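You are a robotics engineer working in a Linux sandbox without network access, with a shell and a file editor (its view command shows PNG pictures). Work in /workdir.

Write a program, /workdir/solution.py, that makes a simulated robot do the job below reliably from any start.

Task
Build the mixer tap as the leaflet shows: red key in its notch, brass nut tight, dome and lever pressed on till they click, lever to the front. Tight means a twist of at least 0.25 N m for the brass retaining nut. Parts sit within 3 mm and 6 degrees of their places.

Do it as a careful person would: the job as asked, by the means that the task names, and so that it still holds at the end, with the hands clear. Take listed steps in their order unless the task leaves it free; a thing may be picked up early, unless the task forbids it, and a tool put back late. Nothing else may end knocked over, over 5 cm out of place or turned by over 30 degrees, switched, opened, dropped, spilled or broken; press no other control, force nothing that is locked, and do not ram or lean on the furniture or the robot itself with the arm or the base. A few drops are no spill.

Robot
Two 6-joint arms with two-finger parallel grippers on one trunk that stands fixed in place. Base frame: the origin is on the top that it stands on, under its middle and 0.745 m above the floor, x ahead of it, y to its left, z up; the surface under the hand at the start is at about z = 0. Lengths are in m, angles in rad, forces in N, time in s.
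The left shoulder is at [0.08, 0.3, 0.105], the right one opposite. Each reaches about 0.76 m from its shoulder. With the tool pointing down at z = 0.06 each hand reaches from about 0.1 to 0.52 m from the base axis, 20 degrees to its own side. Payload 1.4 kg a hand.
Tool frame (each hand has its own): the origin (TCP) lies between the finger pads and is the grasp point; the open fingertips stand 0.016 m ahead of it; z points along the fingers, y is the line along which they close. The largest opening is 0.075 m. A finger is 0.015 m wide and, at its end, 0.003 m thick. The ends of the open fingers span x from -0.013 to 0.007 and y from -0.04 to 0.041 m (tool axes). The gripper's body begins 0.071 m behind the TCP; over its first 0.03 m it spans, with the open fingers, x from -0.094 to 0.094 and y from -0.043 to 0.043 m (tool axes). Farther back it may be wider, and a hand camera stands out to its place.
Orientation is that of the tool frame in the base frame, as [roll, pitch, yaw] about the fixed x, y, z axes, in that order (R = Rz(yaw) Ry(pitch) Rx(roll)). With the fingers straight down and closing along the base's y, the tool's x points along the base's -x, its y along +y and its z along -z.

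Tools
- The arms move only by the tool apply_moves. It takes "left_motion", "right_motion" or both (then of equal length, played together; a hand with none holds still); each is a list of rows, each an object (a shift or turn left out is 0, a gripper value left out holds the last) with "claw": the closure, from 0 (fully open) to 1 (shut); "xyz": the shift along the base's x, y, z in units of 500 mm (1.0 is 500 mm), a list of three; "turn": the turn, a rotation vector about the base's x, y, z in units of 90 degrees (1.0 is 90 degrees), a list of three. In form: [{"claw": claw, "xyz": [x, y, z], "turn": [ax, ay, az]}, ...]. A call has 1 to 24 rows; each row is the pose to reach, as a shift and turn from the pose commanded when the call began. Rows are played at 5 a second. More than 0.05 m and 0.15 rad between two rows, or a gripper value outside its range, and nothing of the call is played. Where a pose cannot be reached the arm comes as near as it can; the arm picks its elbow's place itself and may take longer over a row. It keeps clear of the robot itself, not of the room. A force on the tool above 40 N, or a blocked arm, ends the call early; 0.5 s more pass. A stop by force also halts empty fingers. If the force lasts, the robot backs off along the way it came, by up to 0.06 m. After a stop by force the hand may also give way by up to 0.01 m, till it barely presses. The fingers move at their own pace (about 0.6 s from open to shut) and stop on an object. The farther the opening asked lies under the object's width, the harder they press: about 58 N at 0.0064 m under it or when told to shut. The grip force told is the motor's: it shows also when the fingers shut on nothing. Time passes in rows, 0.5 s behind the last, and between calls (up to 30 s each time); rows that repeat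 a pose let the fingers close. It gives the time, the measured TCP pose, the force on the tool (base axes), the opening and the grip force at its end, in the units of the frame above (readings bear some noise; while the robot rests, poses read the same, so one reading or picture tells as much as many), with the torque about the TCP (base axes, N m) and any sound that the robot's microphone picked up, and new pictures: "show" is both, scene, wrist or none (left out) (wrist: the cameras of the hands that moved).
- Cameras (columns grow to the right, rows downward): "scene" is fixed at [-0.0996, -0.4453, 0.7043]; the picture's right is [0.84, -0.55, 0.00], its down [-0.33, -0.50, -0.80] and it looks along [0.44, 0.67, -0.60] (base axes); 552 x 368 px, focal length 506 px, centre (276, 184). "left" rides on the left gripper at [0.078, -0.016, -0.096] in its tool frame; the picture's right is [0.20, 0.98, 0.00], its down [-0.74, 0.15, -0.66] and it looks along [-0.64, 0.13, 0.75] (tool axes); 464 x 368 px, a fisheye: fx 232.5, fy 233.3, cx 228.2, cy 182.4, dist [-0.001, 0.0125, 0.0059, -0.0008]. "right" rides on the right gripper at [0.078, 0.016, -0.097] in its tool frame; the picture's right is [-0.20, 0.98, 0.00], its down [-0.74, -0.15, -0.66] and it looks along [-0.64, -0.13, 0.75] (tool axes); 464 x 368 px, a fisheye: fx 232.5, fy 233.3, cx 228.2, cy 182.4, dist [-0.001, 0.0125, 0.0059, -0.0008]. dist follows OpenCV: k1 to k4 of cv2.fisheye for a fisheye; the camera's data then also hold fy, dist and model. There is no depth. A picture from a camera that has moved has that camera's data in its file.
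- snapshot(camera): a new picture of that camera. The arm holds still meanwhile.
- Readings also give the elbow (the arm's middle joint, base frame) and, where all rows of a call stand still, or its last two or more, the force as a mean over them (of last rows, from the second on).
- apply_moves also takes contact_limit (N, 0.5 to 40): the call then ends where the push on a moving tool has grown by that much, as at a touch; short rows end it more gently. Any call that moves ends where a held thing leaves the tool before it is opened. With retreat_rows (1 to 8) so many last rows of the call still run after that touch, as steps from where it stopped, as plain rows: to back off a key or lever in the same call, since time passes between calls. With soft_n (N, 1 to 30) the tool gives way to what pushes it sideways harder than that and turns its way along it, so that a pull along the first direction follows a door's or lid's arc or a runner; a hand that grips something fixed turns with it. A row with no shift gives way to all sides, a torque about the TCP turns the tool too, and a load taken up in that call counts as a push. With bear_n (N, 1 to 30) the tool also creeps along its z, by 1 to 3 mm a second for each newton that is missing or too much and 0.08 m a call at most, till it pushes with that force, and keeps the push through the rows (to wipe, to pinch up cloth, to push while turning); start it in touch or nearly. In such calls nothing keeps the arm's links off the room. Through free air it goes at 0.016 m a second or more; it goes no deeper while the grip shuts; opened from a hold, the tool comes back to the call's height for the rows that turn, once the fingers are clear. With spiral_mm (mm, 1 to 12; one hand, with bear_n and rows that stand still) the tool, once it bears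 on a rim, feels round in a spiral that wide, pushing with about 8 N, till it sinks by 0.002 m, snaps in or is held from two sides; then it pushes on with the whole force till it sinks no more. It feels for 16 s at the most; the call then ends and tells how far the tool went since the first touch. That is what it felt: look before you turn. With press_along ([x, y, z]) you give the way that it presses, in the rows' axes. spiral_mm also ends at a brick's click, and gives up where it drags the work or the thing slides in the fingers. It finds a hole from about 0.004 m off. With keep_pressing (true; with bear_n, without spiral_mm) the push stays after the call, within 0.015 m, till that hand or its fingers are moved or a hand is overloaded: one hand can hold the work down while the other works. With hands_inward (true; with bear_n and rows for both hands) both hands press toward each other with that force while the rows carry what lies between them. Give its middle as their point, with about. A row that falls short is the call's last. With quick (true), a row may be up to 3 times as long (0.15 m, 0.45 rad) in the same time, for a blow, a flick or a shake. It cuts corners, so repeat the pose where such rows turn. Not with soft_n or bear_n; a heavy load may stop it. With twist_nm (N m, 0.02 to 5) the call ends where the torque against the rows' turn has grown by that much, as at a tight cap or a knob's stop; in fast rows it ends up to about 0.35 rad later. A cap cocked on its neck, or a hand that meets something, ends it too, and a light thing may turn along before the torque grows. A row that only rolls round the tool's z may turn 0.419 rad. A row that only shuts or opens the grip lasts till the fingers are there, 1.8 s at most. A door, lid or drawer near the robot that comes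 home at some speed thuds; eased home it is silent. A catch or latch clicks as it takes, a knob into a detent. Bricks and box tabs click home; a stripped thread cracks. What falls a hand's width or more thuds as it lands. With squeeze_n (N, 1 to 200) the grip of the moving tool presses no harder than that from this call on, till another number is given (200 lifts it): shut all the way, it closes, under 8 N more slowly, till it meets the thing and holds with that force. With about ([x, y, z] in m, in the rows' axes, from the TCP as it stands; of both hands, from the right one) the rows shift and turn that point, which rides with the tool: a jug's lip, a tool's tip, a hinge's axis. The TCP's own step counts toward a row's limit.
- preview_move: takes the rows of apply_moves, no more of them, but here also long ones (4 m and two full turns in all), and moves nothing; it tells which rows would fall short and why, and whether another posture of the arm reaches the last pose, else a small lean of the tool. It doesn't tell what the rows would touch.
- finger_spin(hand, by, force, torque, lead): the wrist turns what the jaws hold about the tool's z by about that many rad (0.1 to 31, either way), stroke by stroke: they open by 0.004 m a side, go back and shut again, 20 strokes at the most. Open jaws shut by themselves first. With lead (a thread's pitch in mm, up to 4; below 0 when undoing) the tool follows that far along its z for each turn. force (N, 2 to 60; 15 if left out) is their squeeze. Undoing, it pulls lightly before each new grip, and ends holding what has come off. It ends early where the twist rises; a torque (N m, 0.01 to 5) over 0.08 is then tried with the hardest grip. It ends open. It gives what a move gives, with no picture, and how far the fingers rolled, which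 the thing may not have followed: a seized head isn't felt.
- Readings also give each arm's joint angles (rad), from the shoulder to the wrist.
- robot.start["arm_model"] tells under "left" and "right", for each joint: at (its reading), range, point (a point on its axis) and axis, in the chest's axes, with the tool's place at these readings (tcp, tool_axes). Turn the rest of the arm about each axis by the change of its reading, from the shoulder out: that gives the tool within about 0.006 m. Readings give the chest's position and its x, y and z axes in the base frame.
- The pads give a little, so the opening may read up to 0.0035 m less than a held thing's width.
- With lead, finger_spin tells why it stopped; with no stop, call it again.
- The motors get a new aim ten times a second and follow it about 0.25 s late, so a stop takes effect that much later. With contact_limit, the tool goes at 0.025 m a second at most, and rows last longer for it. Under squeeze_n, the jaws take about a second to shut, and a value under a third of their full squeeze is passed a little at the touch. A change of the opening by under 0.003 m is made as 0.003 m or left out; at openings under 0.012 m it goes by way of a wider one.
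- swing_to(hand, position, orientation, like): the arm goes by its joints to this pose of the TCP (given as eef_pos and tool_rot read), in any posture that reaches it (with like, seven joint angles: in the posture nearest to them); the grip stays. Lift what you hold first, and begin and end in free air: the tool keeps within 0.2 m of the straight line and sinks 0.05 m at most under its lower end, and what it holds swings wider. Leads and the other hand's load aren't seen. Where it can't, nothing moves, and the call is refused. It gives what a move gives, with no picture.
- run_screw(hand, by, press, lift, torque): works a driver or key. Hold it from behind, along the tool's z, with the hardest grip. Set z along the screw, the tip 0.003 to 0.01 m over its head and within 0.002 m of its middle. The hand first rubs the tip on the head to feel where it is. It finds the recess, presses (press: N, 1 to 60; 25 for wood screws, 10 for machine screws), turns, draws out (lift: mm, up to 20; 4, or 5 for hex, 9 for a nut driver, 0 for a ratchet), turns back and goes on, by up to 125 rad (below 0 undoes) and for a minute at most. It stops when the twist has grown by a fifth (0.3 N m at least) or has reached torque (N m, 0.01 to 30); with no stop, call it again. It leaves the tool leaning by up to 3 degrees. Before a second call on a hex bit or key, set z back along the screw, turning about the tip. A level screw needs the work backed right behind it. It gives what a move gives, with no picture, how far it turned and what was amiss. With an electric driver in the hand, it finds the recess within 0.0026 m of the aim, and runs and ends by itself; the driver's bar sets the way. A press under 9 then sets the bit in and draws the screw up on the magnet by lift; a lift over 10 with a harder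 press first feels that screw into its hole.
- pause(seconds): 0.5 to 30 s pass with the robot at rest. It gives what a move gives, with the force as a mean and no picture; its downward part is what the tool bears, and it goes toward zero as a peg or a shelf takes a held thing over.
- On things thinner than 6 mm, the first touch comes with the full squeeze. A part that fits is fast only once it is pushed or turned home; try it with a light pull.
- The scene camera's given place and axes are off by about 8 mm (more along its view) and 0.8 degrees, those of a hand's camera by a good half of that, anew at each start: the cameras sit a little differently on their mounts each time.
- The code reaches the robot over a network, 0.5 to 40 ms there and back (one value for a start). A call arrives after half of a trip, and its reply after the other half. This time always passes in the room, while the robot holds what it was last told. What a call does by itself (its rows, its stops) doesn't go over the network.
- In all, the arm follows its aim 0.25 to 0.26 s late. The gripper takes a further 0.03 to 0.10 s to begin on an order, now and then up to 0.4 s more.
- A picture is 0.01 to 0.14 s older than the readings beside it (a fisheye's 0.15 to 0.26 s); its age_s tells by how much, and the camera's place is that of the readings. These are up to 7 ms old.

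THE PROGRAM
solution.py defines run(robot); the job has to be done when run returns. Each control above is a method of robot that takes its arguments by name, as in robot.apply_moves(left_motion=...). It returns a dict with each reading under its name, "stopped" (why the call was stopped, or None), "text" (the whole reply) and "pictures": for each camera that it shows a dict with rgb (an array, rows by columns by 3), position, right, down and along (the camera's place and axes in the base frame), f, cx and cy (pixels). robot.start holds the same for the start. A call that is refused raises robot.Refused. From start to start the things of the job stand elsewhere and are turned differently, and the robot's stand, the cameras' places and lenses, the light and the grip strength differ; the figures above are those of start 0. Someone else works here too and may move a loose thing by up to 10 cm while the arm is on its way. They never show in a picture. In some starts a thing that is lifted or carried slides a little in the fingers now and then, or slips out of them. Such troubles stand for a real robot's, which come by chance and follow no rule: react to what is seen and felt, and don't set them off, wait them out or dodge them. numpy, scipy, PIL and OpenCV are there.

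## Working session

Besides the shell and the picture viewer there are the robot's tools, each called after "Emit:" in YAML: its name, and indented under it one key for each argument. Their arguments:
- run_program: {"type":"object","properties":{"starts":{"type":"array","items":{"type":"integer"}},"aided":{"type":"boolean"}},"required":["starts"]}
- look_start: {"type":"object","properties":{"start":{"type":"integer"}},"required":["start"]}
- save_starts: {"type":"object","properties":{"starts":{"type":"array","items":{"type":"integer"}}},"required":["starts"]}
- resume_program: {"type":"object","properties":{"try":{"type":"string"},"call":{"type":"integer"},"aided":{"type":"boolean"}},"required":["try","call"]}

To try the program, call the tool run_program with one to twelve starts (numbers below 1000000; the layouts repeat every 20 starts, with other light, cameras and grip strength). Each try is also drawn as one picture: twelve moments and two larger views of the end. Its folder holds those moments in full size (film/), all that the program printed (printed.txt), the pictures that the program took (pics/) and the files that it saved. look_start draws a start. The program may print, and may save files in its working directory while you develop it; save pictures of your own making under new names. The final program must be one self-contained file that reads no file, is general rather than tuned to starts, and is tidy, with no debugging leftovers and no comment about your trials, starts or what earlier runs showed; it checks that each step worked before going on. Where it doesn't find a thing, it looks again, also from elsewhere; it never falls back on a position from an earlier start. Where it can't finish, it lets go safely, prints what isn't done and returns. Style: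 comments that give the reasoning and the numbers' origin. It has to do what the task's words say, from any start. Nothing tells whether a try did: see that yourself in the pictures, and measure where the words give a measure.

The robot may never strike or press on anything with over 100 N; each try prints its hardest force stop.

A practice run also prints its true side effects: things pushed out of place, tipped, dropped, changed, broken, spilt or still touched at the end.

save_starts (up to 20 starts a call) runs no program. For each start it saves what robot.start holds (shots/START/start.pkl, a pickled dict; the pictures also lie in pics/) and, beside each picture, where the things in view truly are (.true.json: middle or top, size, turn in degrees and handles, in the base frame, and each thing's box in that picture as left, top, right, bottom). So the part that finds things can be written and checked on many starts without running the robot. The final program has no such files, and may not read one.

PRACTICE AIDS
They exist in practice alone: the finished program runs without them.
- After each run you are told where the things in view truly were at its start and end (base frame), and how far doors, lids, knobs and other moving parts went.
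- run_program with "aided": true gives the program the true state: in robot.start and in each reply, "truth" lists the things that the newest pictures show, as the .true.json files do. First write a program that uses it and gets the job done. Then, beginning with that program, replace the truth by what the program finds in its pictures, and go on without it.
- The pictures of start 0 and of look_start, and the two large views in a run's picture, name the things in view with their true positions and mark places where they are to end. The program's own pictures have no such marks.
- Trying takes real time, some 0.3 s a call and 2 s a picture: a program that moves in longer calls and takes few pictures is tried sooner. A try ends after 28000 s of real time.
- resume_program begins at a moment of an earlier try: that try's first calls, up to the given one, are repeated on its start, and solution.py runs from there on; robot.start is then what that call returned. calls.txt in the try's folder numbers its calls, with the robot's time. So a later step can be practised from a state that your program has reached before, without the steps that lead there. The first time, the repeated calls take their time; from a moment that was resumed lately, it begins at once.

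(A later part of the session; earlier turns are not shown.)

```bash
cd /workdir; sed -n 280,362p src/90_job.py; cat src/50_rig.py
```

```text
        self.let_go(LIFT)

    def put_on(self, yaw):
        """Bring the part in the hand over the tap, slide it on and press it."""
        rig, bench, grip = self.rig, self.bench, self.grip
        part, hand = grip.part, grip.hand

        def over(height):
            return grip.tool_for(bench.tap @ turn(2, yaw) @ shift(z=part.entry + height))

        self.go_to(hand, over(HOVER))
        for doubt, height in ((3 * MM, 0.012), (1.5 * MM, 0.005), (MM, 0.005)):
            view = rig.look(hand)
            self.check_grip(view, bench.tap @ turn(2, yaw) @ shift(z=part.seat), part.entry - part.seat + HOVER)
            self.see_tap(view, doubt, [(part.shape, grip.pose())])
            rig.settle(hand, over(height))
        rig.snaps -= max(self.spare_snaps(), 0)
        base = grip.slide_in(bench.tap @ turn(2, yaw), (bench.tap_shape(), bench.tap))
        mark("in", self, base)
        grip.press(base, part.push)
        height, aside = max(grip.height(base), part.seat), length((inverse(base) @ grip.pose())[:2, 3])
        if self.spare_snaps() < 1 and (height > part.caught + 3 * MM or aside > 8 * MM):
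            raise Setback("the %s ends up %.0f mm over its seat and %.0f mm aside" % (part.name, (height - part.seat) / MM, aside / MM))
        bench.fitted[part] = seat_of(part, yaw) if part is SPOUT else shift(z=height)
        self.let_go(part.entry + HOVER - height)
        self.inspect(part, hand)

    # ------------------------------------------------------------ working on the tap

    def best_reach(self, costs_of):
        """The hand and the index at which costs_of(hand) is least."""
        costs = np.array([costs_of(hand) for hand in self.rig.hands])
        side, *index = np.unravel_index(costs.argmin(), costs.shape)
        if not np.isfinite(costs.min()):
            raise Setback("no hand can get at the tap")
        return (self.rig.hands[side], *index)

    def press_from_above(self, part):
        """Press a part home with the fingertips, which cannot slide off as the pads may."""
        rig, bench = self.rig, self.bench
        opening, height = part.crown
        tools, now = fingers_at(height, HEADINGS, LEANS), bench.fitted[part]
        # The fingertips are meant to touch, so the part counts as lower than it is.
        things = bench.fixtures() + [(placed(part.shape, shift(z=-0.006) @ now), bench.tap)]
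        hand, k = self.best_reach(lambda hand: lean_costs() + reach_costs(hand, bench.tap @ now, tools, 0.035, opening, things))
        rig.jaws(hand, opening)
        grip = Grip(rig, hand, part, inverse(tools[k]))
        self.go_to(hand, bench.tap @ now @ shift(z=0.035) @ tools[k])
        for doubt, lift in ((3 * MM, 0.024), (1.5 * MM, 0.008)):
            self.see_tap(rig.look(hand), doubt)
            rig.settle(hand, bench.tap @ shift(z=now[2, 3] + lift) @ tools[k])
        grip.lower(bench.tap, part.seat - 0.003)
        grip.press(bench.tap, 33)
        rise(rig, hand, 0.035)
        rig.jaws(hand, part.gape)
        return self.inspect(part, hand)

    def screw_down(self):
        """Run the nut down in strokes of the whole hand about the tap's axis, and tighten it."""
        rig, bench = self.rig, self.bench

        def stroke_costs(hand):
            """The cost per turn of strokes, by lean, first heading and number of headings."""
            costs = own_costs(NUT) + reach_costs(hand, bench.tap @ shift(z=NUT.seat), grasps(NUT), 0.04, NUT.gape, bench.things())
            costs = costs.reshape(-1, len(COMPASS))
            worst = np.maximum.accumulate([np.roll(costs, k, 1) for k in range(25)])
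            return np.moveaxis((worst + 3) / np.maximum(np.arange(25) - 4, 1e-3)[:, None, None], 0, -1)

        hand, lean, first, count = self.best_reach(stroke_costs)
        lean, first, span = LEANS[lean * len(COMPASS)], COMPASS[first], COMPASS[count]
        trace("strokes", hand.side, np.degrees([lean, span]))

        def tool(angle, lift=0.0):
            """The tool at the nut, so far into a stroke."""
            height = np.clip(THREAD_START - PITCH * self.turned / (2 * np.pi), NUT.seat, THREAD_START)
            return bench.tap @ fingers_at(height + NUT.tip + lift, first - angle, lean)

        def angle_now():
            now = inverse(bench.tap) @ rig.tool(hand)
            return wrap(first - span / 2 - np.arctan2(-now[0, 1], now[1, 1])) + span / 2

        def swing(angle, lift=0.0, **options):
            angles = np.linspace(angle_now(), angle, int(abs(angle - angle_now()) / 0.13) + 2)[1:]


# ---------------------------------------------------------------- keeping clear

# Balls (x, y, z, radius in mm, tool axes) that cover one finger (y from its pad
# outward), and the gripper's body with its motor, the camera and its stalk.
FINGER_BALLS = np.array([(3, 2, 11, 5), (-4, 2, 8, 5), (3, 3, 1, 5), (-5, 3, 0, 5), (-12, 3, -3, 5), (1, 4, -12, 8),
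                         (-17, 3, -14, 7), (0, 8, -29, 11), (-24, 6, -29, 11), (-1, 12, -52, 17), (-36, 10, -52, 19),
                         (-58, 8, -50, 13), (-80, 10, -58, 14)]) * MM
HAND_BALLS = np.array([(x, y, -93, 27) for x in (-68, -37, -6) for y in (-32, 0, 32)]
                      + [(-44, 0, -130, 45), (-44, 0, -170, 48), (25, 0, -118, 20), (55, 0, -112, 20),
                         (85, 16, -104, 24), (85, -16, -104, 24)]) * MM
LINK_RADIUS = 0.05


def hand_balls(opening):
    fingers = np.column_stack([both_fingers(FINGER_BALLS[:, :3], opening), np.tile(FINGER_BALLS[:, 3], 2)])
    return np.vstack([fingers, HAND_BALLS])


def arm_balls(hand, joints, opening, load=None):
    """Centres (base frame) and radii of balls that cover an arm and its load."""
    _, elbow, wrist, _, _, tool = hand.true_links(joints)
    own = hand_balls(opening) if load is None else np.vstack([hand_balls(opening), load])
    part = np.linspace(0, 1, 5)[:, None]
    forearm = elbow[..., None, :3, 3] * (1 - part) + wrist[..., None, :3, 3] * part
    return (np.concatenate([carry(tool, own[:, :3]), forearm], -2), np.r_[own[:, 3], np.full(len(part), LINK_RADIUS)])


def clearance(things, centres, radii):
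    """The least distance between balls and things, given as (shape, pose)."""
    least = np.full(centres.shape[:-2], np.inf)
    for shape, pose in things:
        least = np.minimum(least, (distance_to(shape, carry(inverse(pose), centres)) - radii).min(-1))
    return least


# ---------------------------------------------------------------- moving

OPEN = 0.075
JOINT_MARGIN = 0.07     # the command runs ahead of the sagging arm by about this much
STRETCHED = -0.95       # with a straighter elbow than this, the joints' friction is read as 40 N along the arm
STIFFNESS = np.array([80.0, 80, 80, 10, 10, 10])    # N m per rad that a joint lags, felt on a fixed thing


class Rig:
    """The robot, moved and read in true poses."""

    def __init__(self, robot):
        self.robot, self.reply = robot, robot.start
        self.hands = [Hand(side, robot.start) for side in ("left", "right")]
        self.rng = np.random.default_rng(0)
        self.lead = np.zeros(6)     # how far the command has run ahead of the joints since they last were free
        self.snaps = 0              # of push fits going home, less the pops of any coming loose

    def move(self, hand, rows, **options):
        """Play rows. False if they fell short or met the resistance that was sought; any other stop is a setback."""
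        try:
            self.reply = self.robot.apply_moves(**{hand.side + "_motion": rows}, **options)
        except self.robot.Refused as refusal:
            raise Setback("a move was refused: %s" % refusal)
        heard = str(self.reply.get("heard"))
        self.snaps += heard.count("snap") + heard.count("click") - heard.count("pop")
        stop = self.reply["stopped"]
        if not stop and "out of reach" not in self.reply["text"]:
            return True
        sought = stop and ("torque" in stop or "blocked" in stop and hand.effort.any())
        self.lead, hand.effort = np.zeros(6), np.zeros(6)
        if stop and not sought:
            raise Setback(stop.split(";")[0])
        return False

    def other(self, hand):
        return self.hands[hand is self.hands[0]]

    def tool(self, hand):
        return hand.true_tool(hand.reading(self.reply))

    def joints(self, hand):
        return joints_for(hand.foot, hand.reading(self.reply))

    def opening(self, hand):
        return self.reply[hand.side + "_gripper_width"]

    def holds(self, hand, width):
        # Nut, sleeve and dome differ by only 3 mm. The cartridge's stem may be caught across its corners, 13 mm.
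        return width - 2.5 * MM < self.opening(hand) < max(width + 2 * MM, 13.5 * MM)

    def force(self, hand):
        return np.array(self.reply[hand.side + "_contact_force"])

    def torque(self, hand):
        return np.array(self.reply[hand.side + "_moment"])

    def view_of(self, hand, reply):
        view = View(reply["pictures"][hand.side])
        view.hand, view.reading, view.opening = hand, hand.reading(reply), reply[hand.side + "_gripper_width"]
        hand.place(view)
        return view

    def look(self, hand):
        """A picture, after rows that stand still: it is a quarter second older than its reading."""
        self.move(hand, [{}] * 2, show="wrist")
        return self.view_of(hand, self.reply)

    def jaws(self, hand, opening, squeeze=200):
        self.move(hand, [{"claw": float(np.clip(1 - opening / OPEN, 0, 1))}] * 2, squeeze_n=squeeze)
        return self.opening(hand)

    def play(self, hand, path, **options):
        """Run through joint angles, one set a row.

        Rows count from the last command, and these are reckoned from the last
        reading: so whatever the arm lags behind its command is made up for.
        """
        poses = tool_at(hand.foot, np.asarray(path))
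        origin = hand.reading(self.reply)
        for first in range(0, len(poses), 24):
            batch = poses[first:first + 24]
            changes = [gap(origin, pose) for pose in batch]
            rows = [{"xyz": list(change[:3] / 0.5), "turn": list(change[3:] / (90 * DEG))} for change in changes]
            if not self.move(hand, rows, **options):
                return False
            origin = batch[-1]
        self.lead = self.lead + path[-1] - self.joints(hand)
        return True

    def follow(self, hand, tools, **options):
        """Run through tool poses, one a row."""
        path = hand.joints_to_reach(tools)
        if joint_room(path).min() < 0:
            raise Setback("the %s arm cannot reach along that way" % hand.side)
        return self.play(hand, path, **options)

    def glide(self, hand, goal, step=0.025):
        """Take the tool straight to a goal."""
        change = gap(self.tool(hand), goal)
        self.follow(hand, blend(self.tool(hand), goal, int(max(length(change[:3]) / step, length(change[3:]) / 0.12)) + 1))

    def settle(self, hand, goal, within=0.7 * MM):
        """Glide to a goal in free air and correct till friction has let the tool get there."""
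        for share in (1, 1, 0.7, 0.7, 0.7):
            before = self.tool(hand)
            change = gap(before, goal)
            if length(change[:3] * [1, 1, 0.5]) < within and length(change[3:]) < 0.6 * DEG:
                break
            self.glide(hand, moved(before, change * share))
            # Friction alone holds the tool back by under 6 mm.
            if length(change[:3]) * share > max(6 * MM, 4 * length(gap(before, self.tool(hand))[:3])):
                raise Setback("the %s hand is up against something" % hand.side)
        self.lead = np.zeros(6)

    def bear(self, hand, goal, point, force=(0, 0, 0), torque=(0, 0, 0)):
        """Step toward a goal while bearing on a point with a force and a torque.

        A command that merely lies beyond the work would tip the soft wrist and
        wedge the part. So each joint is led by just what its share of the load bends it.
        """
        joints = self.joints(hand)
        effort = jacobian(joints, point - hand.foot).T @ np.r_[force, torque]
        more, hand.effort = (effort - hand.effort) / STIFFNESS, effort
        aim = np.clip(hand.joints_to_reach(goal) + more + self.lead, JOINT_LOW + 0.04, JOINT_HIGH - 0.04) - self.lead
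        return self.play(hand, self.sweep(hand, joints, aim))

    def ease(self, hand):
        """Take the command back to where the arm is, so that it bears on nothing."""
        joints, hand.effort = self.joints(hand), np.zeros(6)
        self.play(hand, self.sweep(hand, joints, joints - self.lead))
        self.lead = np.zeros(6)

    def sweep(self, hand, start, goal):
        """Joint angles from start to goal, in steps that are short enough for rows."""
        tools = tool_at(hand.foot, np.linspace(start, goal, 13))
        steps = np.array([gap(a, b) for a, b in zip(tools, tools[1:])])
        count = int(12 * max(length(steps[:, :3]).max() / 0.035, length(steps[:, 3:]).max() / 0.12)) + 1
        return np.linspace(start, goal, count + 1)[1:]

    def room(self, hand, joints, things, load=None):
        """The clearances of an arm from things and from the other arm."""
        centres, radii = arm_balls(hand, joints, self.opening(hand), load)
        idle = self.other(hand)
        others, sizes = (part[2 * len(FINGER_BALLS) - 1::2] for part in arm_balls(idle, self.joints(idle), OPEN))
        # The robot itself refuses to bring its arms within some centimetres.
        apart = (length(centres[..., ::3, None, :] - others) - sizes - radii[::3, None]).min((-1, -2)) - 0.05
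        return np.stack([clearance(things, centres, radii), apart], -1)

    def way_to(self, hand, goal, things, load):
        """Joint angles from where the arm is to a goal, between which it keeps clear of things."""
        start = self.joints(hand)
        ends = self.room(hand, np.array([start, goal]), things, load=load)
        for spread in np.linspace(0, 1, 500):
            # Stops on the way are the ends, or what lies between, with shoulder and forearm raised.
            parts = np.sort(self.rng.uniform(-0.3, 1.3, self.rng.integers(1, 4) if spread else 0)).clip(0, 1)
            stops = start + parts[:, None] * (goal - start) + self.rng.normal(size=(len(parts), 6)) * 0.3 * spread * self.rng.random()
            stops += self.rng.uniform(0.1, 0.35 + 1.2 * spread, (len(parts), 1)) \
                * self.rng.uniform([0, -0.7, -0.9, 0, 0, 0], [0, -0.1, 0, 0.6, 0, 0], (len(parts), 6))
            stops[:, 2] = np.maximum(stops[:, 2], STRETCHED + 0.1)
            stops = [start, *np.clip(stops, JOINT_LOW + 0.12, JOINT_HIGH - 0.12), goal]
            path = np.vstack([np.linspace(a, b, 16) for a, b in zip(stops, stops[1:])])
            tcp = tool_at(hand.foot, path)[:, :3, 3]
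            # Keep 25 mm off (15 if that is hard), or as much as the nearer end of the way allows.
            wanted = np.min([room + 0.3 * length(tcp - end)[:, None] for room, end in zip(ends, tcp[[0, -1]])], 0)
            wanted = np.minimum(wanted, 0.025 - 0.01 * spread) - 0.002 - 0.004 * spread
            if (self.room(hand, path, things, load=load) >= wanted).all():
                return stops
        raise Setback("the %s arm finds no clear way" % hand.side)

    def travel(self, hand, goal, things, load=None):
        """Take the arm to joint angles, round whatever is in the way."""
        if joint_room(goal) < 0:
            raise Setback("the %s arm cannot reach that pose" % hand.side)
        for _ in range(3):
            way = self.way_to(hand, goal, things, load)
            self.play(hand, np.vstack([self.sweep(hand, a, b) for a, b in zip(way, way[1:])]))
            if np.abs(self.joints(hand) - goal).max() < 0.12:
                return
        raise Setback("the %s arm does not get where it is sent" % hand.side)
```

```bash
cd /workdir; cat src/10_math.py; cat src/60_survey.py
```

```text
import collections
import copy
import functools
import itertools

import cv2
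import numpy as np
from scipy.spatial.transform import Rotation

MM = 0.001
DEG = np.pi / 180
UP = np.array([0.0, 0.0, 1.0])


class Setback(Exception):
    """A step did not work out; the text says what was seen or felt."""


# Pictures that show nothing usable can also end in an error of the numerics.
MISHAPS = (Setback, ArithmeticError, LookupError, ValueError, cv2.error)


# ---------------------------------------------------------------- poses
# A pose is a 4 x 4 matrix. All helpers also take stacks of them.

def pose_of(position=(0, 0, 0), rotation=None):
    position = np.asarray(position, float)
    rotation = np.eye(3) if rotation is None else rotation
    pose = np.zeros(np.broadcast_shapes(position.shape[:-1], rotation.shape[:-2]) + (4, 4))
    pose[..., :3, :3], pose[..., :3, 3], pose[..., 3, 3] = rotation, position, 1
    return pose


def shift(x=0.0, y=0.0, z=0.0):
    return pose_of(np.stack(np.broadcast_arrays(x, y, z), -1))


def turn(axis, angle):
    """The pose that turns about x (0), y (1) or z (2)."""
    i, j = (axis + 1) % 3, (axis + 2) % 3
    pose = np.tile(np.eye(4), np.shape(angle) + (1, 1))
    pose[..., i, i] = pose[..., j, j] = np.cos(angle)
    pose[..., j, i], pose[..., i, j] = np.sin(angle), -np.sin(angle)
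    return pose


def twist(values):
    """The pose for a shift (first three values) and a rotation vector."""
    values = np.asarray(values, float)
    return pose_of(values[:3], cv2.Rodrigues(values[3:].copy())[0])


def inverse(pose):
    return np.linalg.inv(pose)


def carry(pose, points):
    return np.asarray(points, float) @ np.swapaxes(pose[..., :3, :3], -1, -2) + pose[..., None, :3, 3] \
        if np.ndim(points) > 1 else pose[..., :3, :3] @ np.asarray(points, float) + pose[..., :3, 3]


def gap(start, goal):
    """Shift and rotation vector from one pose to another, in base axes."""
    spin = Rotation.from_matrix(goal[:3, :3] @ start[:3, :3].T).as_rotvec()
    return np.r_[goal[:3, 3] - start[:3, 3], spin]


def moved(pose, change):
    """The pose after a change as gap() gives it."""
    return pose_of(pose[:3, 3] + change[:3], twist(change)[:3, :3] @ pose[:3, :3])


def blend(start, goal, steps):
    change = gap(start, goal)
    return np.array([moved(start, change * k / steps) for k in range(1, steps + 1)])


def yaw_of(pose):
    return np.arctan2(pose[1, 0] - pose[0, 1], pose[0, 0] + pose[1, 1])


def lean_of(pose):
    return np.arccos(np.clip(pose[2, 2], -1, 1))


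def wrap(angle):
    return (angle + np.pi) % (2 * np.pi) - np.pi


def unit(vectors):
    return vectors / (np.linalg.norm(vectors, axis=-1, keepdims=True) + 1e-12)


def length(vectors):
    return np.linalg.norm(vectors, axis=-1)


# ---------------------------------------------------------------- arm kinematics
# Link sizes and joint ranges are those of robot.start["arm_model"], with the
# angles counted from the posture "upper arm upright, fingers straight down".

FINGERS_DOWN = turn(1, np.pi)
SHOULDER = np.array([0.02, 0.0, 0.105])
UPPER_ARM = 0.264
FOREARM = np.array([0.245, 0.0, 0.06])
WRIST_DROP = 0.074
WRIST_TO_TCP = np.array([0.044, 0.0, 0.1663])
JOINT_LOW = np.array([-2.58, -1.536, -1.3, -3.107, -1.536, -2.059])     # the elbow is straight at -1.33
JOINT_HIGH = np.array([2.58, 2.059, 1.483, -0.035, 1.536, 2.059])


def links(foot, joints):
    """Poses of the five joints from the shoulder on, and of the tool, at these angles."""
    q = np.moveaxis(np.asarray(joints, float), -1, 0)
    shoulder = shift(*foot) @ turn(2, q[0]) @ shift(*SHOULDER) @ turn(1, q[1])
    elbow = shoulder @ shift(z=UPPER_ARM) @ turn(1, q[2])
    pitch = elbow @ shift(*FOREARM) @ turn(1, q[3])
    side = pitch @ shift(z=-WRIST_DROP) @ turn(0, q[4])
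    roll = side @ turn(2, q[5])
    return shoulder, elbow, pitch, side, roll, roll @ FINGERS_DOWN @ shift(*WRIST_TO_TCP)


def tool_at(foot, joints):
    return links(foot, joints)[-1]


def weight_torques(joints):
    """Roughly what the arm's weight loads each joint with (N m): 7 N each at elbow, wrist and hand."""
    frames = links(np.zeros(3), joints)
    weights = [frames[1][..., :3, 3], frames[2][..., :3, 3], carry(frames[5], (-0.02, 0, -0.11))]
    torques = np.zeros(np.shape(joints))
    for k, axis in enumerate((1, 1, 1, 0, 2)):
        for centre in weights[min(k, 2):]:
            torques[..., k + 1] += 7 * (np.cross(UP, centre - frames[k][..., :3, 3]) * frames[k][..., :3, axis]).sum(-1)
    return torques


def jacobian(joints, point):
    """Shift of a point (from the foot) and turn of the tool for each joint's turn."""
    frames = (np.eye(4),) + links(np.zeros(3), joints)
    axes = np.array([frame[:3, axis] for frame, axis in zip(frames, (2, 1, 1, 1, 0, 2))])
    return np.hstack([np.cross(axes, point - np.array(frames)[:6, :3, 3]), axes]).T


def joints_for(foot, tool):
    """Joint angles (elbow up) for a tool pose; the elbow is straight where that is too far away."""
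    centre = carry(tool, -WRIST_TO_TCP) - foot
    swing = np.arctan2(centre[..., 1], centre[..., 0])
    r = turn(2, -swing) @ tool @ FINGERS_DOWN
    pitch = np.arctan2(r[..., 0, 2], r[..., 2, 2])
    side = -np.arcsin(np.clip(r[..., 1, 2], -1, 1))
    roll = np.arctan2(r[..., 1, 0], r[..., 1, 1])
    out = np.hypot(centre[..., 0], centre[..., 1]) + WRIST_DROP * np.sin(pitch) - SHOULDER[0]
    high = centre[..., 2] + WRIST_DROP * np.cos(pitch) - SHOULDER[2]
    fore = length(FOREARM)
    bend = np.arccos(np.clip((out ** 2 + high ** 2 - UPPER_ARM ** 2 - fore ** 2) / (2 * UPPER_ARM * fore), -1, 1))
    lift = np.arctan2(out, high) - np.arctan2(fore * np.sin(bend), UPPER_ARM + fore * np.cos(bend))
    elbow = bend - np.arctan2(FOREARM[0], FOREARM[2])
    return np.stack([swing, lift, elbow, pitch - lift - elbow, side, roll], -1)


def joint_room(joints, straightest=JOINT_LOW[2]):
    """Least distance of any joint from its end stop; negative where out of reach."""
    return np.minimum(np.minimum(joints - JOINT_LOW, JOINT_HIGH - joints).min(-1), joints[..., 2] - straightest)


def leaning(heading, lean):
    """Tool orientation whose fingers lean from straight down toward a heading.

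    The jaws then close level, and the camera looks from the near side.
    """
    return turn(2, heading) @ turn(1, -np.asarray(lean)) @ FINGERS_DOWN


# ---------------------------------------------------------------- looking round

# Postures of the left arm that keep the hand above 0.19 m, over the tallest
# part, and together show the whole board from several sides. The first is also
# where an idle arm waits, well off to its own side.
SURVEY = np.array([[0.69, -0.04, -0.13, -0.14, -0.28, -1.7], [-0.87, 0.08, -0.21, -0.18, 0.29, 0.61],
                   [-0.32, 0.21, -0.18, -0.6, -1.19, 1.28], [-0.11, 0.56, -0.73, -0.3, -0.95, 1.67],
                   [0.0, -0.1, -0.95, -0.13, -1.08, 1.29], [0.34, -0.16, -0.23, -0.22, 0.26, 1.66]])
MIRROR = np.array([-1, 1, 1, 1, -1, -1])
# While it is not known what stands where, the hands keep out of this layer.
UNKNOWN = [([Block((-500, -900, -100), (900, 900, 150))], np.eye(4))]
CLEAR_SIGHT = unit(np.array([-0.3, 0, 0.95]))       # tool axes; from the camera past the fingertips


def postures(hand):
    return SURVEY * (MIRROR if hand.side == "right" else 1)


def rise(rig, hand, lift, step=0.015):
    """Take the TCP straight up. As far as the arm needs it, the fingers tip outward and the hand draws in."""
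    start = rig.tool(hand)
    out = unit((start[:3, 3] - hand.foot) * [1, 1, 0])
    dodges = np.array([np.r_[-back * out, np.cross(out, UP) * tip] for back in np.linspace(0, step, 6) for tip in np.linspace(0, 0.12, 9)])
    straightest = min(STRETCHED, rig.joints(hand)[2] - JOINT_MARGIN)
    path, dodged = [], np.zeros(6)
    for height in np.linspace(0, lift, int(lift / step) + 2)[1:]:
        joints = hand.joints_to_reach(np.array([moved(start, dodged + dodge + np.r_[height * UP, 0, 0, 0]) for dodge in dodges]))
        best = np.argmax(np.minimum(joint_room(joints, straightest), JOINT_MARGIN))
        if joint_room(joints[best]) > -0.05:
            dodged = dodged + dodges[best]
            path.append(joints[best])
    if path:
        rig.play(hand, path)


def retire(rig, hand, things):
    """Take an empty hand up and out of the way."""
    if np.abs(rig.joints(hand) - postures(hand)[0]).max() > 0.15:
        if rig.tool(hand)[2, 3] < 0.2:
            rise(rig, hand, 0.2 - rig.tool(hand)[2, 3])
        rig.travel(hand, postures(hand)[0], things)


def survey(rig, hands, things):
    """Pictures of the whole board from the cameras of these empty hands."""
    views = []
    for hand in hands:
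        retire(rig, hand, things)
    for hand in hands:
        rig.jaws(hand, OPEN)
        for joints in np.roll(postures(hand), -1, 0):
            if rig.room(hand, joints, things).min() > 0.01:
                rig.travel(hand, joints, things)
                views.append(rig.look(hand))
    return views


def look_from_elsewhere(rig, hands, point, views, things, within):
    """A picture of a point from within a distance, and from a side from which these views do not show it.

    None if no hand can take one.
    """
    known = np.array([unit(view.eye - point) for view in views
                      if view.shows(view.project(point)) and length(view.eye - point) < within] + [-UP])
    best = (-np.inf, None, None)
    for hand in hands:
        heading, lean, roll, distance = rig.rng.uniform((-np.pi, 0, -0.6, 0.17), (np.pi, 1.2, 0.6, within), (2000, 4)).T
        turned = leaning(heading, lean) @ turn(0, roll)
        sight = carry(turned, CLEAR_SIGHT)
        joints = hand.joints_to_reach(pose_of(point - distance[:, None] * sight - carry(turned, hand.mount[:3, 3])) @ turned)
        # A turn of 30 degrees from every known side is worth going 0.1 m farther off.
        worth = np.minimum(np.arccos((-sight @ known.T).max(1)), 1) - 5 * distance
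        some = np.flatnonzero(joint_room(joints, STRETCHED) > JOINT_MARGIN + 0.03)
        if len(some):
            some = some[rig.room(hand, joints[some], things).min(-1) > 0.025]
        if len(some) and worth[some].max() > best[0]:
            best = (worth[some].max(), hand, joints[some[worth[some].argmax()]])
    _, hand, joints = best
    if hand is not None:
        rig.travel(hand, joints, things)
        view = rig.look(hand)
        retire(rig, hand, things)
        return view
```

```bash
cd /workdir; cat src/65_find.py
```

```text
# ---------------------------------------------------------------- what is where

def seat_of(part, yaw=0.0):
    """A part's pose on the tap when it is home. The tube's weight tips the spout within its play."""
    droop = shift(0, 0.6 * MM, 0.5 * MM) @ turn(0, 1.4 * DEG) if part is SPOUT else np.eye(4)
    return shift(z=part.seat) @ turn(2, yaw) @ droop


class Bench:
    """The poses of the board, the tap and the loose parts, and of the fitted parts on the tap."""

    def __init__(self):
        self.board = self.tap = None
        self.loose, self.fitted = {}, {}
        self.lost = set(PARTS)      # the parts that the last search did not find
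        self.dropped = set()        # and those that have left a hand, and may lie any way up
        self.first_views, self.first_places = [], []

    def tap_shape(self, but=None):
        return SLAB + BODY + [solid for part, seat in self.fitted.items() if part is not but for solid in placed(part.shape, seat)]

    def leaflet(self):
        """The leaflet counts as standing right behind the board, unless a part has rolled farther than that."""
        depths = [clearance([(LEAFLET, self.board)], carry(pose, part.skin), 0) for part, pose in self.loose.items()]
        return LEAFLET, self.board @ shift(-1.1 * min(depths + [0]))

    def fixtures(self):
        return [(ROOM, np.eye(4)), (KIT, self.board), self.leaflet()]

    def others(self, but):
        return [(part.shape, pose) for part, pose in self.loose.items() if part is not but]

    def things(self, but=None):
        return self.fixtures() + [(self.tap_shape(but), self.tap)] + self.others(but)

    def with_spout(self, yaw):
        """The bench as it will be with the spout on the tap at this yaw."""
        later = copy.copy(self)
        later.fitted = {**self.fitted, SPOUT: seat_of(SPOUT, yaw)}
        return later

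    def without(self, part):
        """The bench as it would be with a loose part out of the way."""
        later = copy.copy(self)
        later.loose = {other: pose for other, pose in self.loose.items() if other is not part}
        return later

    def over_tap(self, pose):
        """Whether a pose is near the tap's axis, so that a part there is on the tap or above it."""
        return length((inverse(self.tap) @ pose)[:2, 3]) < 0.025

    def forget(self, part):
        """Strike a part off. Returns its pose, if it had one."""
        return self.tap @ self.fitted.pop(part) if part in self.fitted else self.loose.pop(part, None)

    def note(self, part, pose):
        """File a part's measured pose. It counts as loose unless it is square on the tap and far enough down."""
        self.forget(part)
        own = inverse(self.tap) @ pose
        square = self.over_tap(pose) and lean_of(own) < 6 * DEG and (part not in (CARTRIDGE, LEVER) or abs(yaw_of(own)) < 8 * DEG)
        if not square or own[2, 3] > part.caught:
            self.loose[part] = pose
        elif part is SPOUT:
            self.fitted[part] = seat_of(part, yaw_of(own))
        else:
            self.fitted[part] = shift(z=max(own[2, 3], part.seat)) @ turn(2, yaw_of(own) * (part is LEVER))

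    def floor_at(self, points):
        """The height of the table, board, mat or slab under points (x, y)."""
        heights = np.zeros(np.shape(points)[:-1])
        for (block,), pose in ((BOARD, self.board), (MAT, self.board), (SLAB, self.tap)):
            own = (points - pose[:2, 3]) @ pose[:2, :2]
            inside = ((own > block.low[:2]) & (own < block.high[:2])).all(-1)
            heights[inside] = pose[2, 3] + block.high[2]
        return heights


# ---------------------------------------------------------------- searching the pictures

# Of a thing's contours about half show as edges, and under a quarter where it is not.
SEEN, PLAIN = 0.28, 0.39
FALLEN = 40 * DEG   # a part that leans more is out of reach of its usual grasps
CELL = 1.5 * MM     # about what a pixel covers in the survey's pictures
BALL = unit(np.array([corner for corner in itertools.product((-1.0, 0, 1), repeat=3) if any(corner)]))


def level_grid(centre, half, cell):
    """Points of a level rectangle, so many cells to either side of a centre."""
    steps = [np.arange(-count, count + 1) * cell for count in half]
    return centre + np.stack(np.broadcast_arrays(steps[0][:, None], steps[1], 0.0), -1)


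def edge_field(view, grid):
    """The edges that a view shows on a grid, as complex numbers: strength (0 to 1) and twice the direction."""
    pixels = view.project(grid)
    tones = sample(view.tones, pixels)
    slopes = (cv2.Sobel(tones, cv2.CV_32F, 0, 1) + 1j * cv2.Sobel(tones, cv2.CV_32F, 1, 0)) / 8
    field = (slopes ** 2).sum(-1) / ((np.abs(slopes) ** 2).sum(-1) + (0.035 * (tones[..., 0] + 25)) ** 2)
    shown = cv2.erode(view.shows(pixels).astype(np.uint8), np.ones((3, 3), np.uint8))
    real, imaginary = (cv2.GaussianBlur(-part * shown, (0, 0), 1) for part in (field.real, field.imag))
    return real + 1j * imaginary, shown


def votes(field, places, directions, reach):
    """How well a field's edges bear out contour points (cells from its middle), for each shift within reach."""
    windows = np.lib.stride_tricks.sliding_window_view(field, tuple(2 * np.array(reach) + 1))
    last = np.array(windows.shape[:2]) - 1
    cells = np.clip(np.rint(places + last / 2), 0, last).astype(int)
    weights = (unit(directions) @ [1, -1j]).astype(np.complex64) ** 2
    return np.tensordot(weights, windows[cells[:, 0], cells[:, 1]], 1).real / max(len(cells), 1)


def find_plate(views, block, height, yaws):
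    """The pose of a block that lies flat somewhere in front of the robot, from the edges of its top."""
    centre, cell, reach = np.array([0.34, 0, height]), 2 * CELL, (70, 130)
    middle, half = (block.high + block.low) / 2, (block.high - block.low) / 2
    extent = np.abs(carry(turn(2, yaws), np.array([half, half * [1, -1, 1]])))[..., :2].max((0, 1))
    fields, shown = zip(*(edge_field(view, level_grid(centre, reach + np.ceil(extent / cell), cell)) for view in views))
    field = np.sum(fields, 0) / (np.sum(shown, 0, np.float32) + 1)
    points, directions = block.contours(None, 0.01)
    top = points[:, 2] == block.high[2]
    scores = np.array([votes(field, carry(spin, points[top] - middle)[:, :2] / cell, carry(spin, directions[top])[:, :2], reach)
                       for spin in turn(2, yaws)])
    k, i, j = np.unravel_index(scores.argmax(), scores.shape)
    return pose_of(level_grid(centre, reach, cell)[i, j]) @ turn(2, yaws[k]) @ shift(-middle[0], -middle[1], -block.high[2])


def fit_tap(bench, views, guess):
    return fit_shape(best_views(views, guess[:3, 3])[:4], bench.tap_shape(SPOUT), guess, [3 * MM, 3 * MM, MM, 0, 0, DEG])


def find_tap(bench, views):
    """The tap's pose, and how much of it shows. Of the slab's two long sides, the body stands at the back."""
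    slab = SLAB[0]
    plate = find_plate(views, slab, RIM_Z + slab.high[2], np.arange(0, 180, 1.5) * DEG)
    guesses = [plate, plate @ shift(y=slab.low[1] + slab.high[1]) @ turn(2, np.pi)]
    return max((fit_tap(bench, views, guess) for guess in guesses), key=support_of)


def fit_spout(bench, views):
    """The fitted spout's pose on the tap, and how much of its tube shows there. It may have swung round."""
    def fit(yaw):
        pose, support = fit_shape(views, SPOUT.limb, bench.tap @ seat_of(SPOUT, yaw), [0.3 * MM, 0.3 * MM, MM, 0.7 * DEG, 0, 3 * DEG],
                                  [(bench.tap_shape(SPOUT), bench.tap)])
        return seat_of(SPOUT, yaw_of(inverse(bench.tap) @ pose)), support

    last = yaw_of(bench.fitted[SPOUT])
    near = fit(last)
    return near if near[1] > PLAIN else max(map(fit, last + np.arange(-90, 91, 6) * DEG), key=support_of)


def best_views(views, point, things=()):
    """The views in the order of how well they show a point: near, steep and unhidden ones first."""
    def rank(view):
        away = view.eye - point
        sight = point + np.linspace(0.03, 0.25, 23)[:, None] * unit(away)
        return length(away) ** 2 / max(away[2], MM) + 2 * (not view.shows(view.project(point))) + 2 * (clearance(things, sight, 0.01) < 0)

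    return sorted(views, key=rank)


@functools.lru_cache(None)
def outline_from(part, direction):
    return seen_contours(part.shape, 0.3 * unit(np.array(direction, float)) + 0.02 * UP, 4 * MM)


def changes(view, before):
    """How much a view differs from an earlier one from the same posture (0 to 1), and where both show the room."""
    own = np.moveaxis(np.indices(view.clear.shape)[::-1], 0, -1)
    pixels = before.project(view.on_level(own, BOARD_Z))
    both = view.shows(own) & before.shows(pixels)
    new, old = (np.log(cv2.GaussianBlur(rgb.astype(np.float32), (0, 0), 0.8) + 20) for rgb in (view.rgb, sample(before.rgb, pixels)))
    # The exposure differs, edges may lie a pixel apart, and grain makes up to 4 per cent.
    old += np.median((new - old)[both], 0)
    beyond = np.maximum(new - cv2.dilate(old, None), cv2.erode(old, None) - new).max(-1)
    return np.dstack([np.clip((cv2.morphologyEx(beyond, cv2.MORPH_CLOSE, None) - 0.04) / 0.12, 0, 1) * both, both])


class Newness:
    """For each cell of the space over the table, the share of the views that show something new in it."""

    CELL, CORNER, SIZE = 5 * MM, np.array([0.05, -0.7, 0.002]), (130, 280, 22)

    def __init__(self, bench, views, part):
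        self.grid = self.CORNER + np.moveaxis(np.indices(self.SIZE), 0, -1) * self.CELL
        self.floor = bench.floor_at(self.grid[:, :, 0, :2])
        sums = np.zeros(self.SIZE + (2,)) + (0.2, 1)
        for view in views:
            for before in [before for before in bench.first_views if length(gap(before.pose, view.pose)) < 0.06][:1]:
                nearness = np.minimum(0.4 / length(self.grid - view.eye), 1)
                sums += sample(changes(view, before), view.project(self.grid)) * nearness[..., None] ** 2
        self.share = sums[..., 0] / sums[..., 1] * (self.grid[..., 2] > self.floor[..., None] - self.CELL)
        # Where a part was at first has changed anyhow, and where another is now there is no room for this one.
        self.discount(bench.first_places, 6 * MM, 0.7)
        self.discount([(bench.tap_shape(part), bench.tap)] + bench.others(part), 0, 0)

    def discount(self, things, margin, factor):
        some = self.share > 0.2
        self.share[some] *= np.where(clearance(things, self.grid[some][:, None], 0) < margin, factor, 1)

    def rest(self, part, poses):
        """These poses, let down till the part touches the floor, and how likely each is."""
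        def cells(points):
            return np.moveaxis(np.clip(np.rint((points - self.CORNER) / self.CELL), 0, np.array(self.SIZE) - 1).astype(int), -1, 0)

        points = carry(poses, part.skin)
        heights = points[..., 2] - self.floor[tuple(cells(points)[:2])]
        poses = shift(z=-heights.min(1)) @ poses
        # Things come to lie low: 10 mm more cost as much as 3 per cent less newness.
        return poses, self.share[tuple(cells(carry(poses, part.skin)))].mean(1) - 3 * (heights.mean(1) - heights.min(1))

    def guesses(self, part, rng):
        """Poses that fill new space, the likeliest first, and how likely each is: random ones, bettered step by step."""
        weights, found = self.share.ravel() ** 6, []
        for _ in range(5):
            spots = self.grid.reshape(-1, 3)[rng.choice(len(weights), 10000, p=weights / weights.sum())]
            turned = pose_of(spots, Rotation.random(len(spots), rng).as_matrix())
            poses, scores = self.rest(part, turned @ pose_of(-rng.choice(part.skin, len(spots))))
            found.append(poses[np.argsort(-scores)[:200]])
        poses, scores = self.rest(part, np.vstack(found))
        for step in np.geomspace(8 * MM, 2 * MM, 60):
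            slides, tilts = rng.normal(size=(2, len(poses), 3)) * step
            nudges = pose_of(slides, Rotation.from_rotvec(tilts / length(part.skin - part.middle[:3, 3]).max()).as_matrix())
            trials, new = self.rest(part, poses @ part.middle @ nudges @ inverse(part.middle))
            poses[new > scores], scores = trials[new > scores], np.maximum(new, scores)
        return poses[np.argsort(-scores)], -np.sort(-scores)


def distinct(part, poses, apart, count):
    """The indices of the first so many poses that lie apart from each other."""
    places, kept = carry(poses, np.array([0 * UP, 0.03 * UP, part.middle[:3, 3] * 2])), []
    for k, place in enumerate(places):
        if len(kept) < count and (length(places[kept] - place).max(-1) > apart).all():
            kept.append(k)
    return kept


class Search:
    """Looks for a part in a set of views, by the edges that these show on the level of its middle."""

    CENTRE, HALF = np.array([0.35, 0, 0]), (300, 560)

    def __init__(self, bench, views, part):
        self.bench, self.views, self.part = bench, views, part
        self.tap = [(bench.tap_shape(part), bench.tap)]
        self.level = BOARD_Z + part.bulk[:, 2].mean()
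        self.grid = level_grid(self.CENTRE + self.level * UP, self.HALF, CELL)

    def cells(self, view, points):
        """Where the view's rays through points meet the level, in cells from the grid's middle."""
        rays = points - view.eye
        return (view.eye + rays * (self.level - view.eye[2]) / rays[..., 2:] - self.CENTRE)[..., :2] / CELL

    def fields(self):
        """Each view's edges and where it shows the level, without those of the other loose parts."""
        fields = {}
        for view in self.views:
            field, shown = edge_field(view, self.grid)
            for other, pose in self.bench.loose.items():
                for centre, radius in zip(carry(pose, other.bulk[:, :3]), other.bulk[:, 3]) if other is not self.part else ():
                    rim = self.cells(view, centre + radius * BALL) + self.HALF
                    cv2.fillConvexPoly(shown, cv2.convexHull(np.clip(rim[:, ::-1], -1e4, 1e4).astype(np.int32)), 0)
            fields[view] = field * shown, shown
        return fields

    def spots(self):
        """The places on the floor within reach where most views show more edges than round about."""
        bench, grid, spots = self.bench, self.grid[::3, ::3], []
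        maps = [np.ma.array(cv2.GaussianBlur(np.abs(field) ** 2, (0, 0), 6)[::3, ::3],
                            mask=(shown[::3, ::3] == 0) | (length(grid - view.eye) > 0.6)) for view, (field, shown) in self.fields.items()]
        busy = np.ma.median(np.ma.array(maps), 0).filled(0).astype(np.float32)
        busy -= 0.5 * cv2.GaussianBlur(busy, (0, 0), 10)
        busy[(length(np.abs(grid[..., :2]) - (0.06, 0.3)) > 0.55) | (grid[..., 0] < 0.1)] = -1
        busy[clearance([(ROOM, shift()), (LEAFLET, bench.board)], grid[..., None, :], 0.005) < 0] = -1
        for _ in range(170):
            spots.append(grid[np.unravel_index(busy.argmax(), busy.shape)][:2])
            busy[np.abs(grid[..., :2] - spots[-1]).max(-1) < 0.022] = -1
        return np.column_stack([spots, bench.floor_at(np.array(spots))])

    def best_near(self, poses, reach):
        """Of these poses, each shifted on the level within reach, the one that the edges bear out best."""
        scores = np.zeros((len(poses), 2 * reach + 1, 2 * reach + 1))
        # The three best views decide; the next two settle ties.
        for weight, view in zip((1, 1, 1, 0.5, 0.5), best_views(self.views, poses[0, :3, 3] + 0.02 * UP, self.tap)):
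            for score, pose, eye in zip(scores, poses, carry(inverse(poses), view.eye)):
                points, directions = outline_from(self.part, tuple(np.rint(4 * unit(eye - 0.02 * UP)).astype(int)))
                ends = self.cells(view, carry(pose, np.array([points, points + MM * directions])))
                score += weight * votes(self.fields[view][0], ends[0], ends[1] - ends[0], (reach, reach))
        k, i, j = np.unravel_index(scores.argmax(), scores.shape)
        return scores.max(), shift((i - reach) * CELL, (j - reach) * CELL) @ poses[k]

    def guesses(self, stance):
        """The likeliest poses of the part in a stance on the floor."""
        part, poses = self.part, []
        # Yaws so close together that the part's far end moves by under 12 mm.
        yaws = np.linspace(0, 2 * np.pi, int(length(part.bulk[:, :2]).max() / (2 * MM)) + 1, endpoint=False)
        found = [self.best_near(pose_of(spot) @ turn(2, yaws) @ stance, 15) for spot in self.spots]
        for _, pose in sorted(found, key=lambda entry: -entry[0]):
            new = all(length(gap(pose, other) * [1, 1, 1, 0.02, 0.02, 0.02 * part.keyed]) > 0.008 for other in poses)
            if len(poses) < 5 and new and part_room(part, pose, [(BODY, self.bench.tap)]) > -0.012:
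                poses.append(pose)
        return poses

    def verify(self, guess, tilt=0.0, tumbled=False):
        """How much of the part shows in the pose that fits best near a guess, and that pose."""
        part, pivot = self.part, shift()
        views = best_views(self.views, guess[:3, 3] + 0.02 * UP, self.tap)[:3]
        tilt = max(tilt, 3 * DEG * (part is SPOUT or lean_of(guess) > 2 * DEG))
        doubt = [3 * MM, 3 * MM, (3 if tilt else 1.5) * MM, tilt, tilt, 2 * DEG * bool(part.limb)]
        if tumbled or lean_of(guess) > FALLEN:
            doubt, pivot = part.tumbled_doubt(3.5 * MM, 6 * DEG), part.middle
        pose, _ = fit_shape(views, part.shape, guess, doubt, self.tap, pivot=pivot)
        # Each view may be off by itself. A lone limb is no proof: one bar looks like another.
        shown = [np.mean([fit_shape([view], shape, pose, [1.5 * MM] * 3 + [0] * 3, self.tap)[1] for view in views])
                 for shape in [part.shape] + [part.core] * bool(part.limb)]
        # On the tap, a round part that may be anywhere is credited with less: the tap's own rings look like its rings.
        credit = 0.15 * (part in self.bench.dropped and not part.keyed and self.bench.over_tap(pose))
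        return np.prod(shown) ** (1 / len(shown)) - credit, pose

    def standing(self):
        for stance in self.part.stances:
            yield [self.verify(guess) for guess in self.guesses(stance)]

    def tumbled(self):
        """The part in any pose, in the three largest patches of what has changed since the first survey."""
        part, rng = self.part, np.random.default_rng(0)
        newness = Newness(self.bench, self.views, part) if self.bench.first_views else None
        for _ in range(3 * bool(newness)):
            poses, scores = newness.guesses(part, rng)
            some = distinct(part, poses, 4 * MM, 300)
            edges, near = map(np.array, zip(*(self.best_near(pose[None], 4) for pose in poses[some])))
            near = near[np.argsort(-edges - 2 * scores[some])]
            guesses = list(near[distinct(part, near, 8 * MM, 14)]) + [pose for other, pose in self.bench.loose.items() if other is part]
            found = [self.verify(guess, tumbled=True) for guess in guesses]
            # Flat parts look much the same upside down, and what stands nearly upright is likely to stand quite so.
            pose = max(found, key=lambda entry: entry[0])[1]
            found += [self.verify(pose @ part.middle @ turn(1, angle) @ inverse(part.middle), tumbled=True) for angle in (0, np.pi)]
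            support, pose = max(found, key=lambda entry: entry[0])
            level = self.verify(pose_of(pose[:3, 3]) @ turn(2, yaw_of(pose)))
            yield [level] if lean_of(pose) < 6 * DEG and level[0] > support - 0.04 else found
            newness.discount([(part.shape, poses[0])], 0.02, 0.3)

    def findings(self, last):
        """Lists of what verify gives: where the part was last, then in the places that are less and less likely."""
        bench, part = self.bench, self.part
        if last is not None:
            yield [self.verify(last)]
        if last is not None and bench.over_tap(last):
            spin = turn(2, yaw_of(inverse(bench.tap) @ last))
            yield [self.verify(bench.tap @ shift(z=height) @ spin, tilt) for tilt in (DEG, 6 * DEG)
                   for height in np.arange(part.seat, part.entry + 7 * MM, 7 * MM)]
        for search in (self.tumbled, self.standing) if part in bench.dropped else (self.standing, self.tumbled):
            yield from search()

    def best(self, last):
        """How much of the part shows where it most likely is, and its pose there."""
        best = (0.0, last)
        for found in self.findings(last):
            best = max(found + [best], key=lambda entry: entry[0])
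            if best[0] > PLAIN:
                break
        return best


def key_direction(views, pose):
    """The cartridge's pose, turned till its key lies where the views show red; and how red that is (0 to 1)."""
    poses = pose @ turn(2, np.arange(0, 360, 5) * DEG)
    places = np.array([(0, -20.5, 27), (0, -19.5, 32)]) * MM
    redness = []
    for view in best_views(views, carry(pose, places[0]))[:6]:
        grey, red, yellow = np.moveaxis(view.tones, -1, 0)
        # More red than green, and no more green than blue: brass and the board are out.
        tint = cv2.GaussianBlur(np.clip(np.minimum(red, 1.5 * red - yellow) / (grey + 25) - 0.1, 0, 1), (0, 0), 1)
        fitted = fit_shape([view], CARTRIDGE.shape[-1:], pose, [1.5 * MM] * 3 + [0] * 3)[0] @ inverse(pose) @ poses
        eyes = unit(carry(inverse(poses), view.eye) - places[0])
        facing = np.column_stack([eyes[:, 1] < 0.1, (eyes[:, 1] < 0.35) & (eyes[:, 2] > 0)])
        pixels = view.project(carry(fitted, places))
        redness.append((sample(tint, pixels) * view.shows(pixels) * facing).max(1))
    redness = np.sum(redness, 0)
    return redness.max(), poses[redness.argmax()]
```

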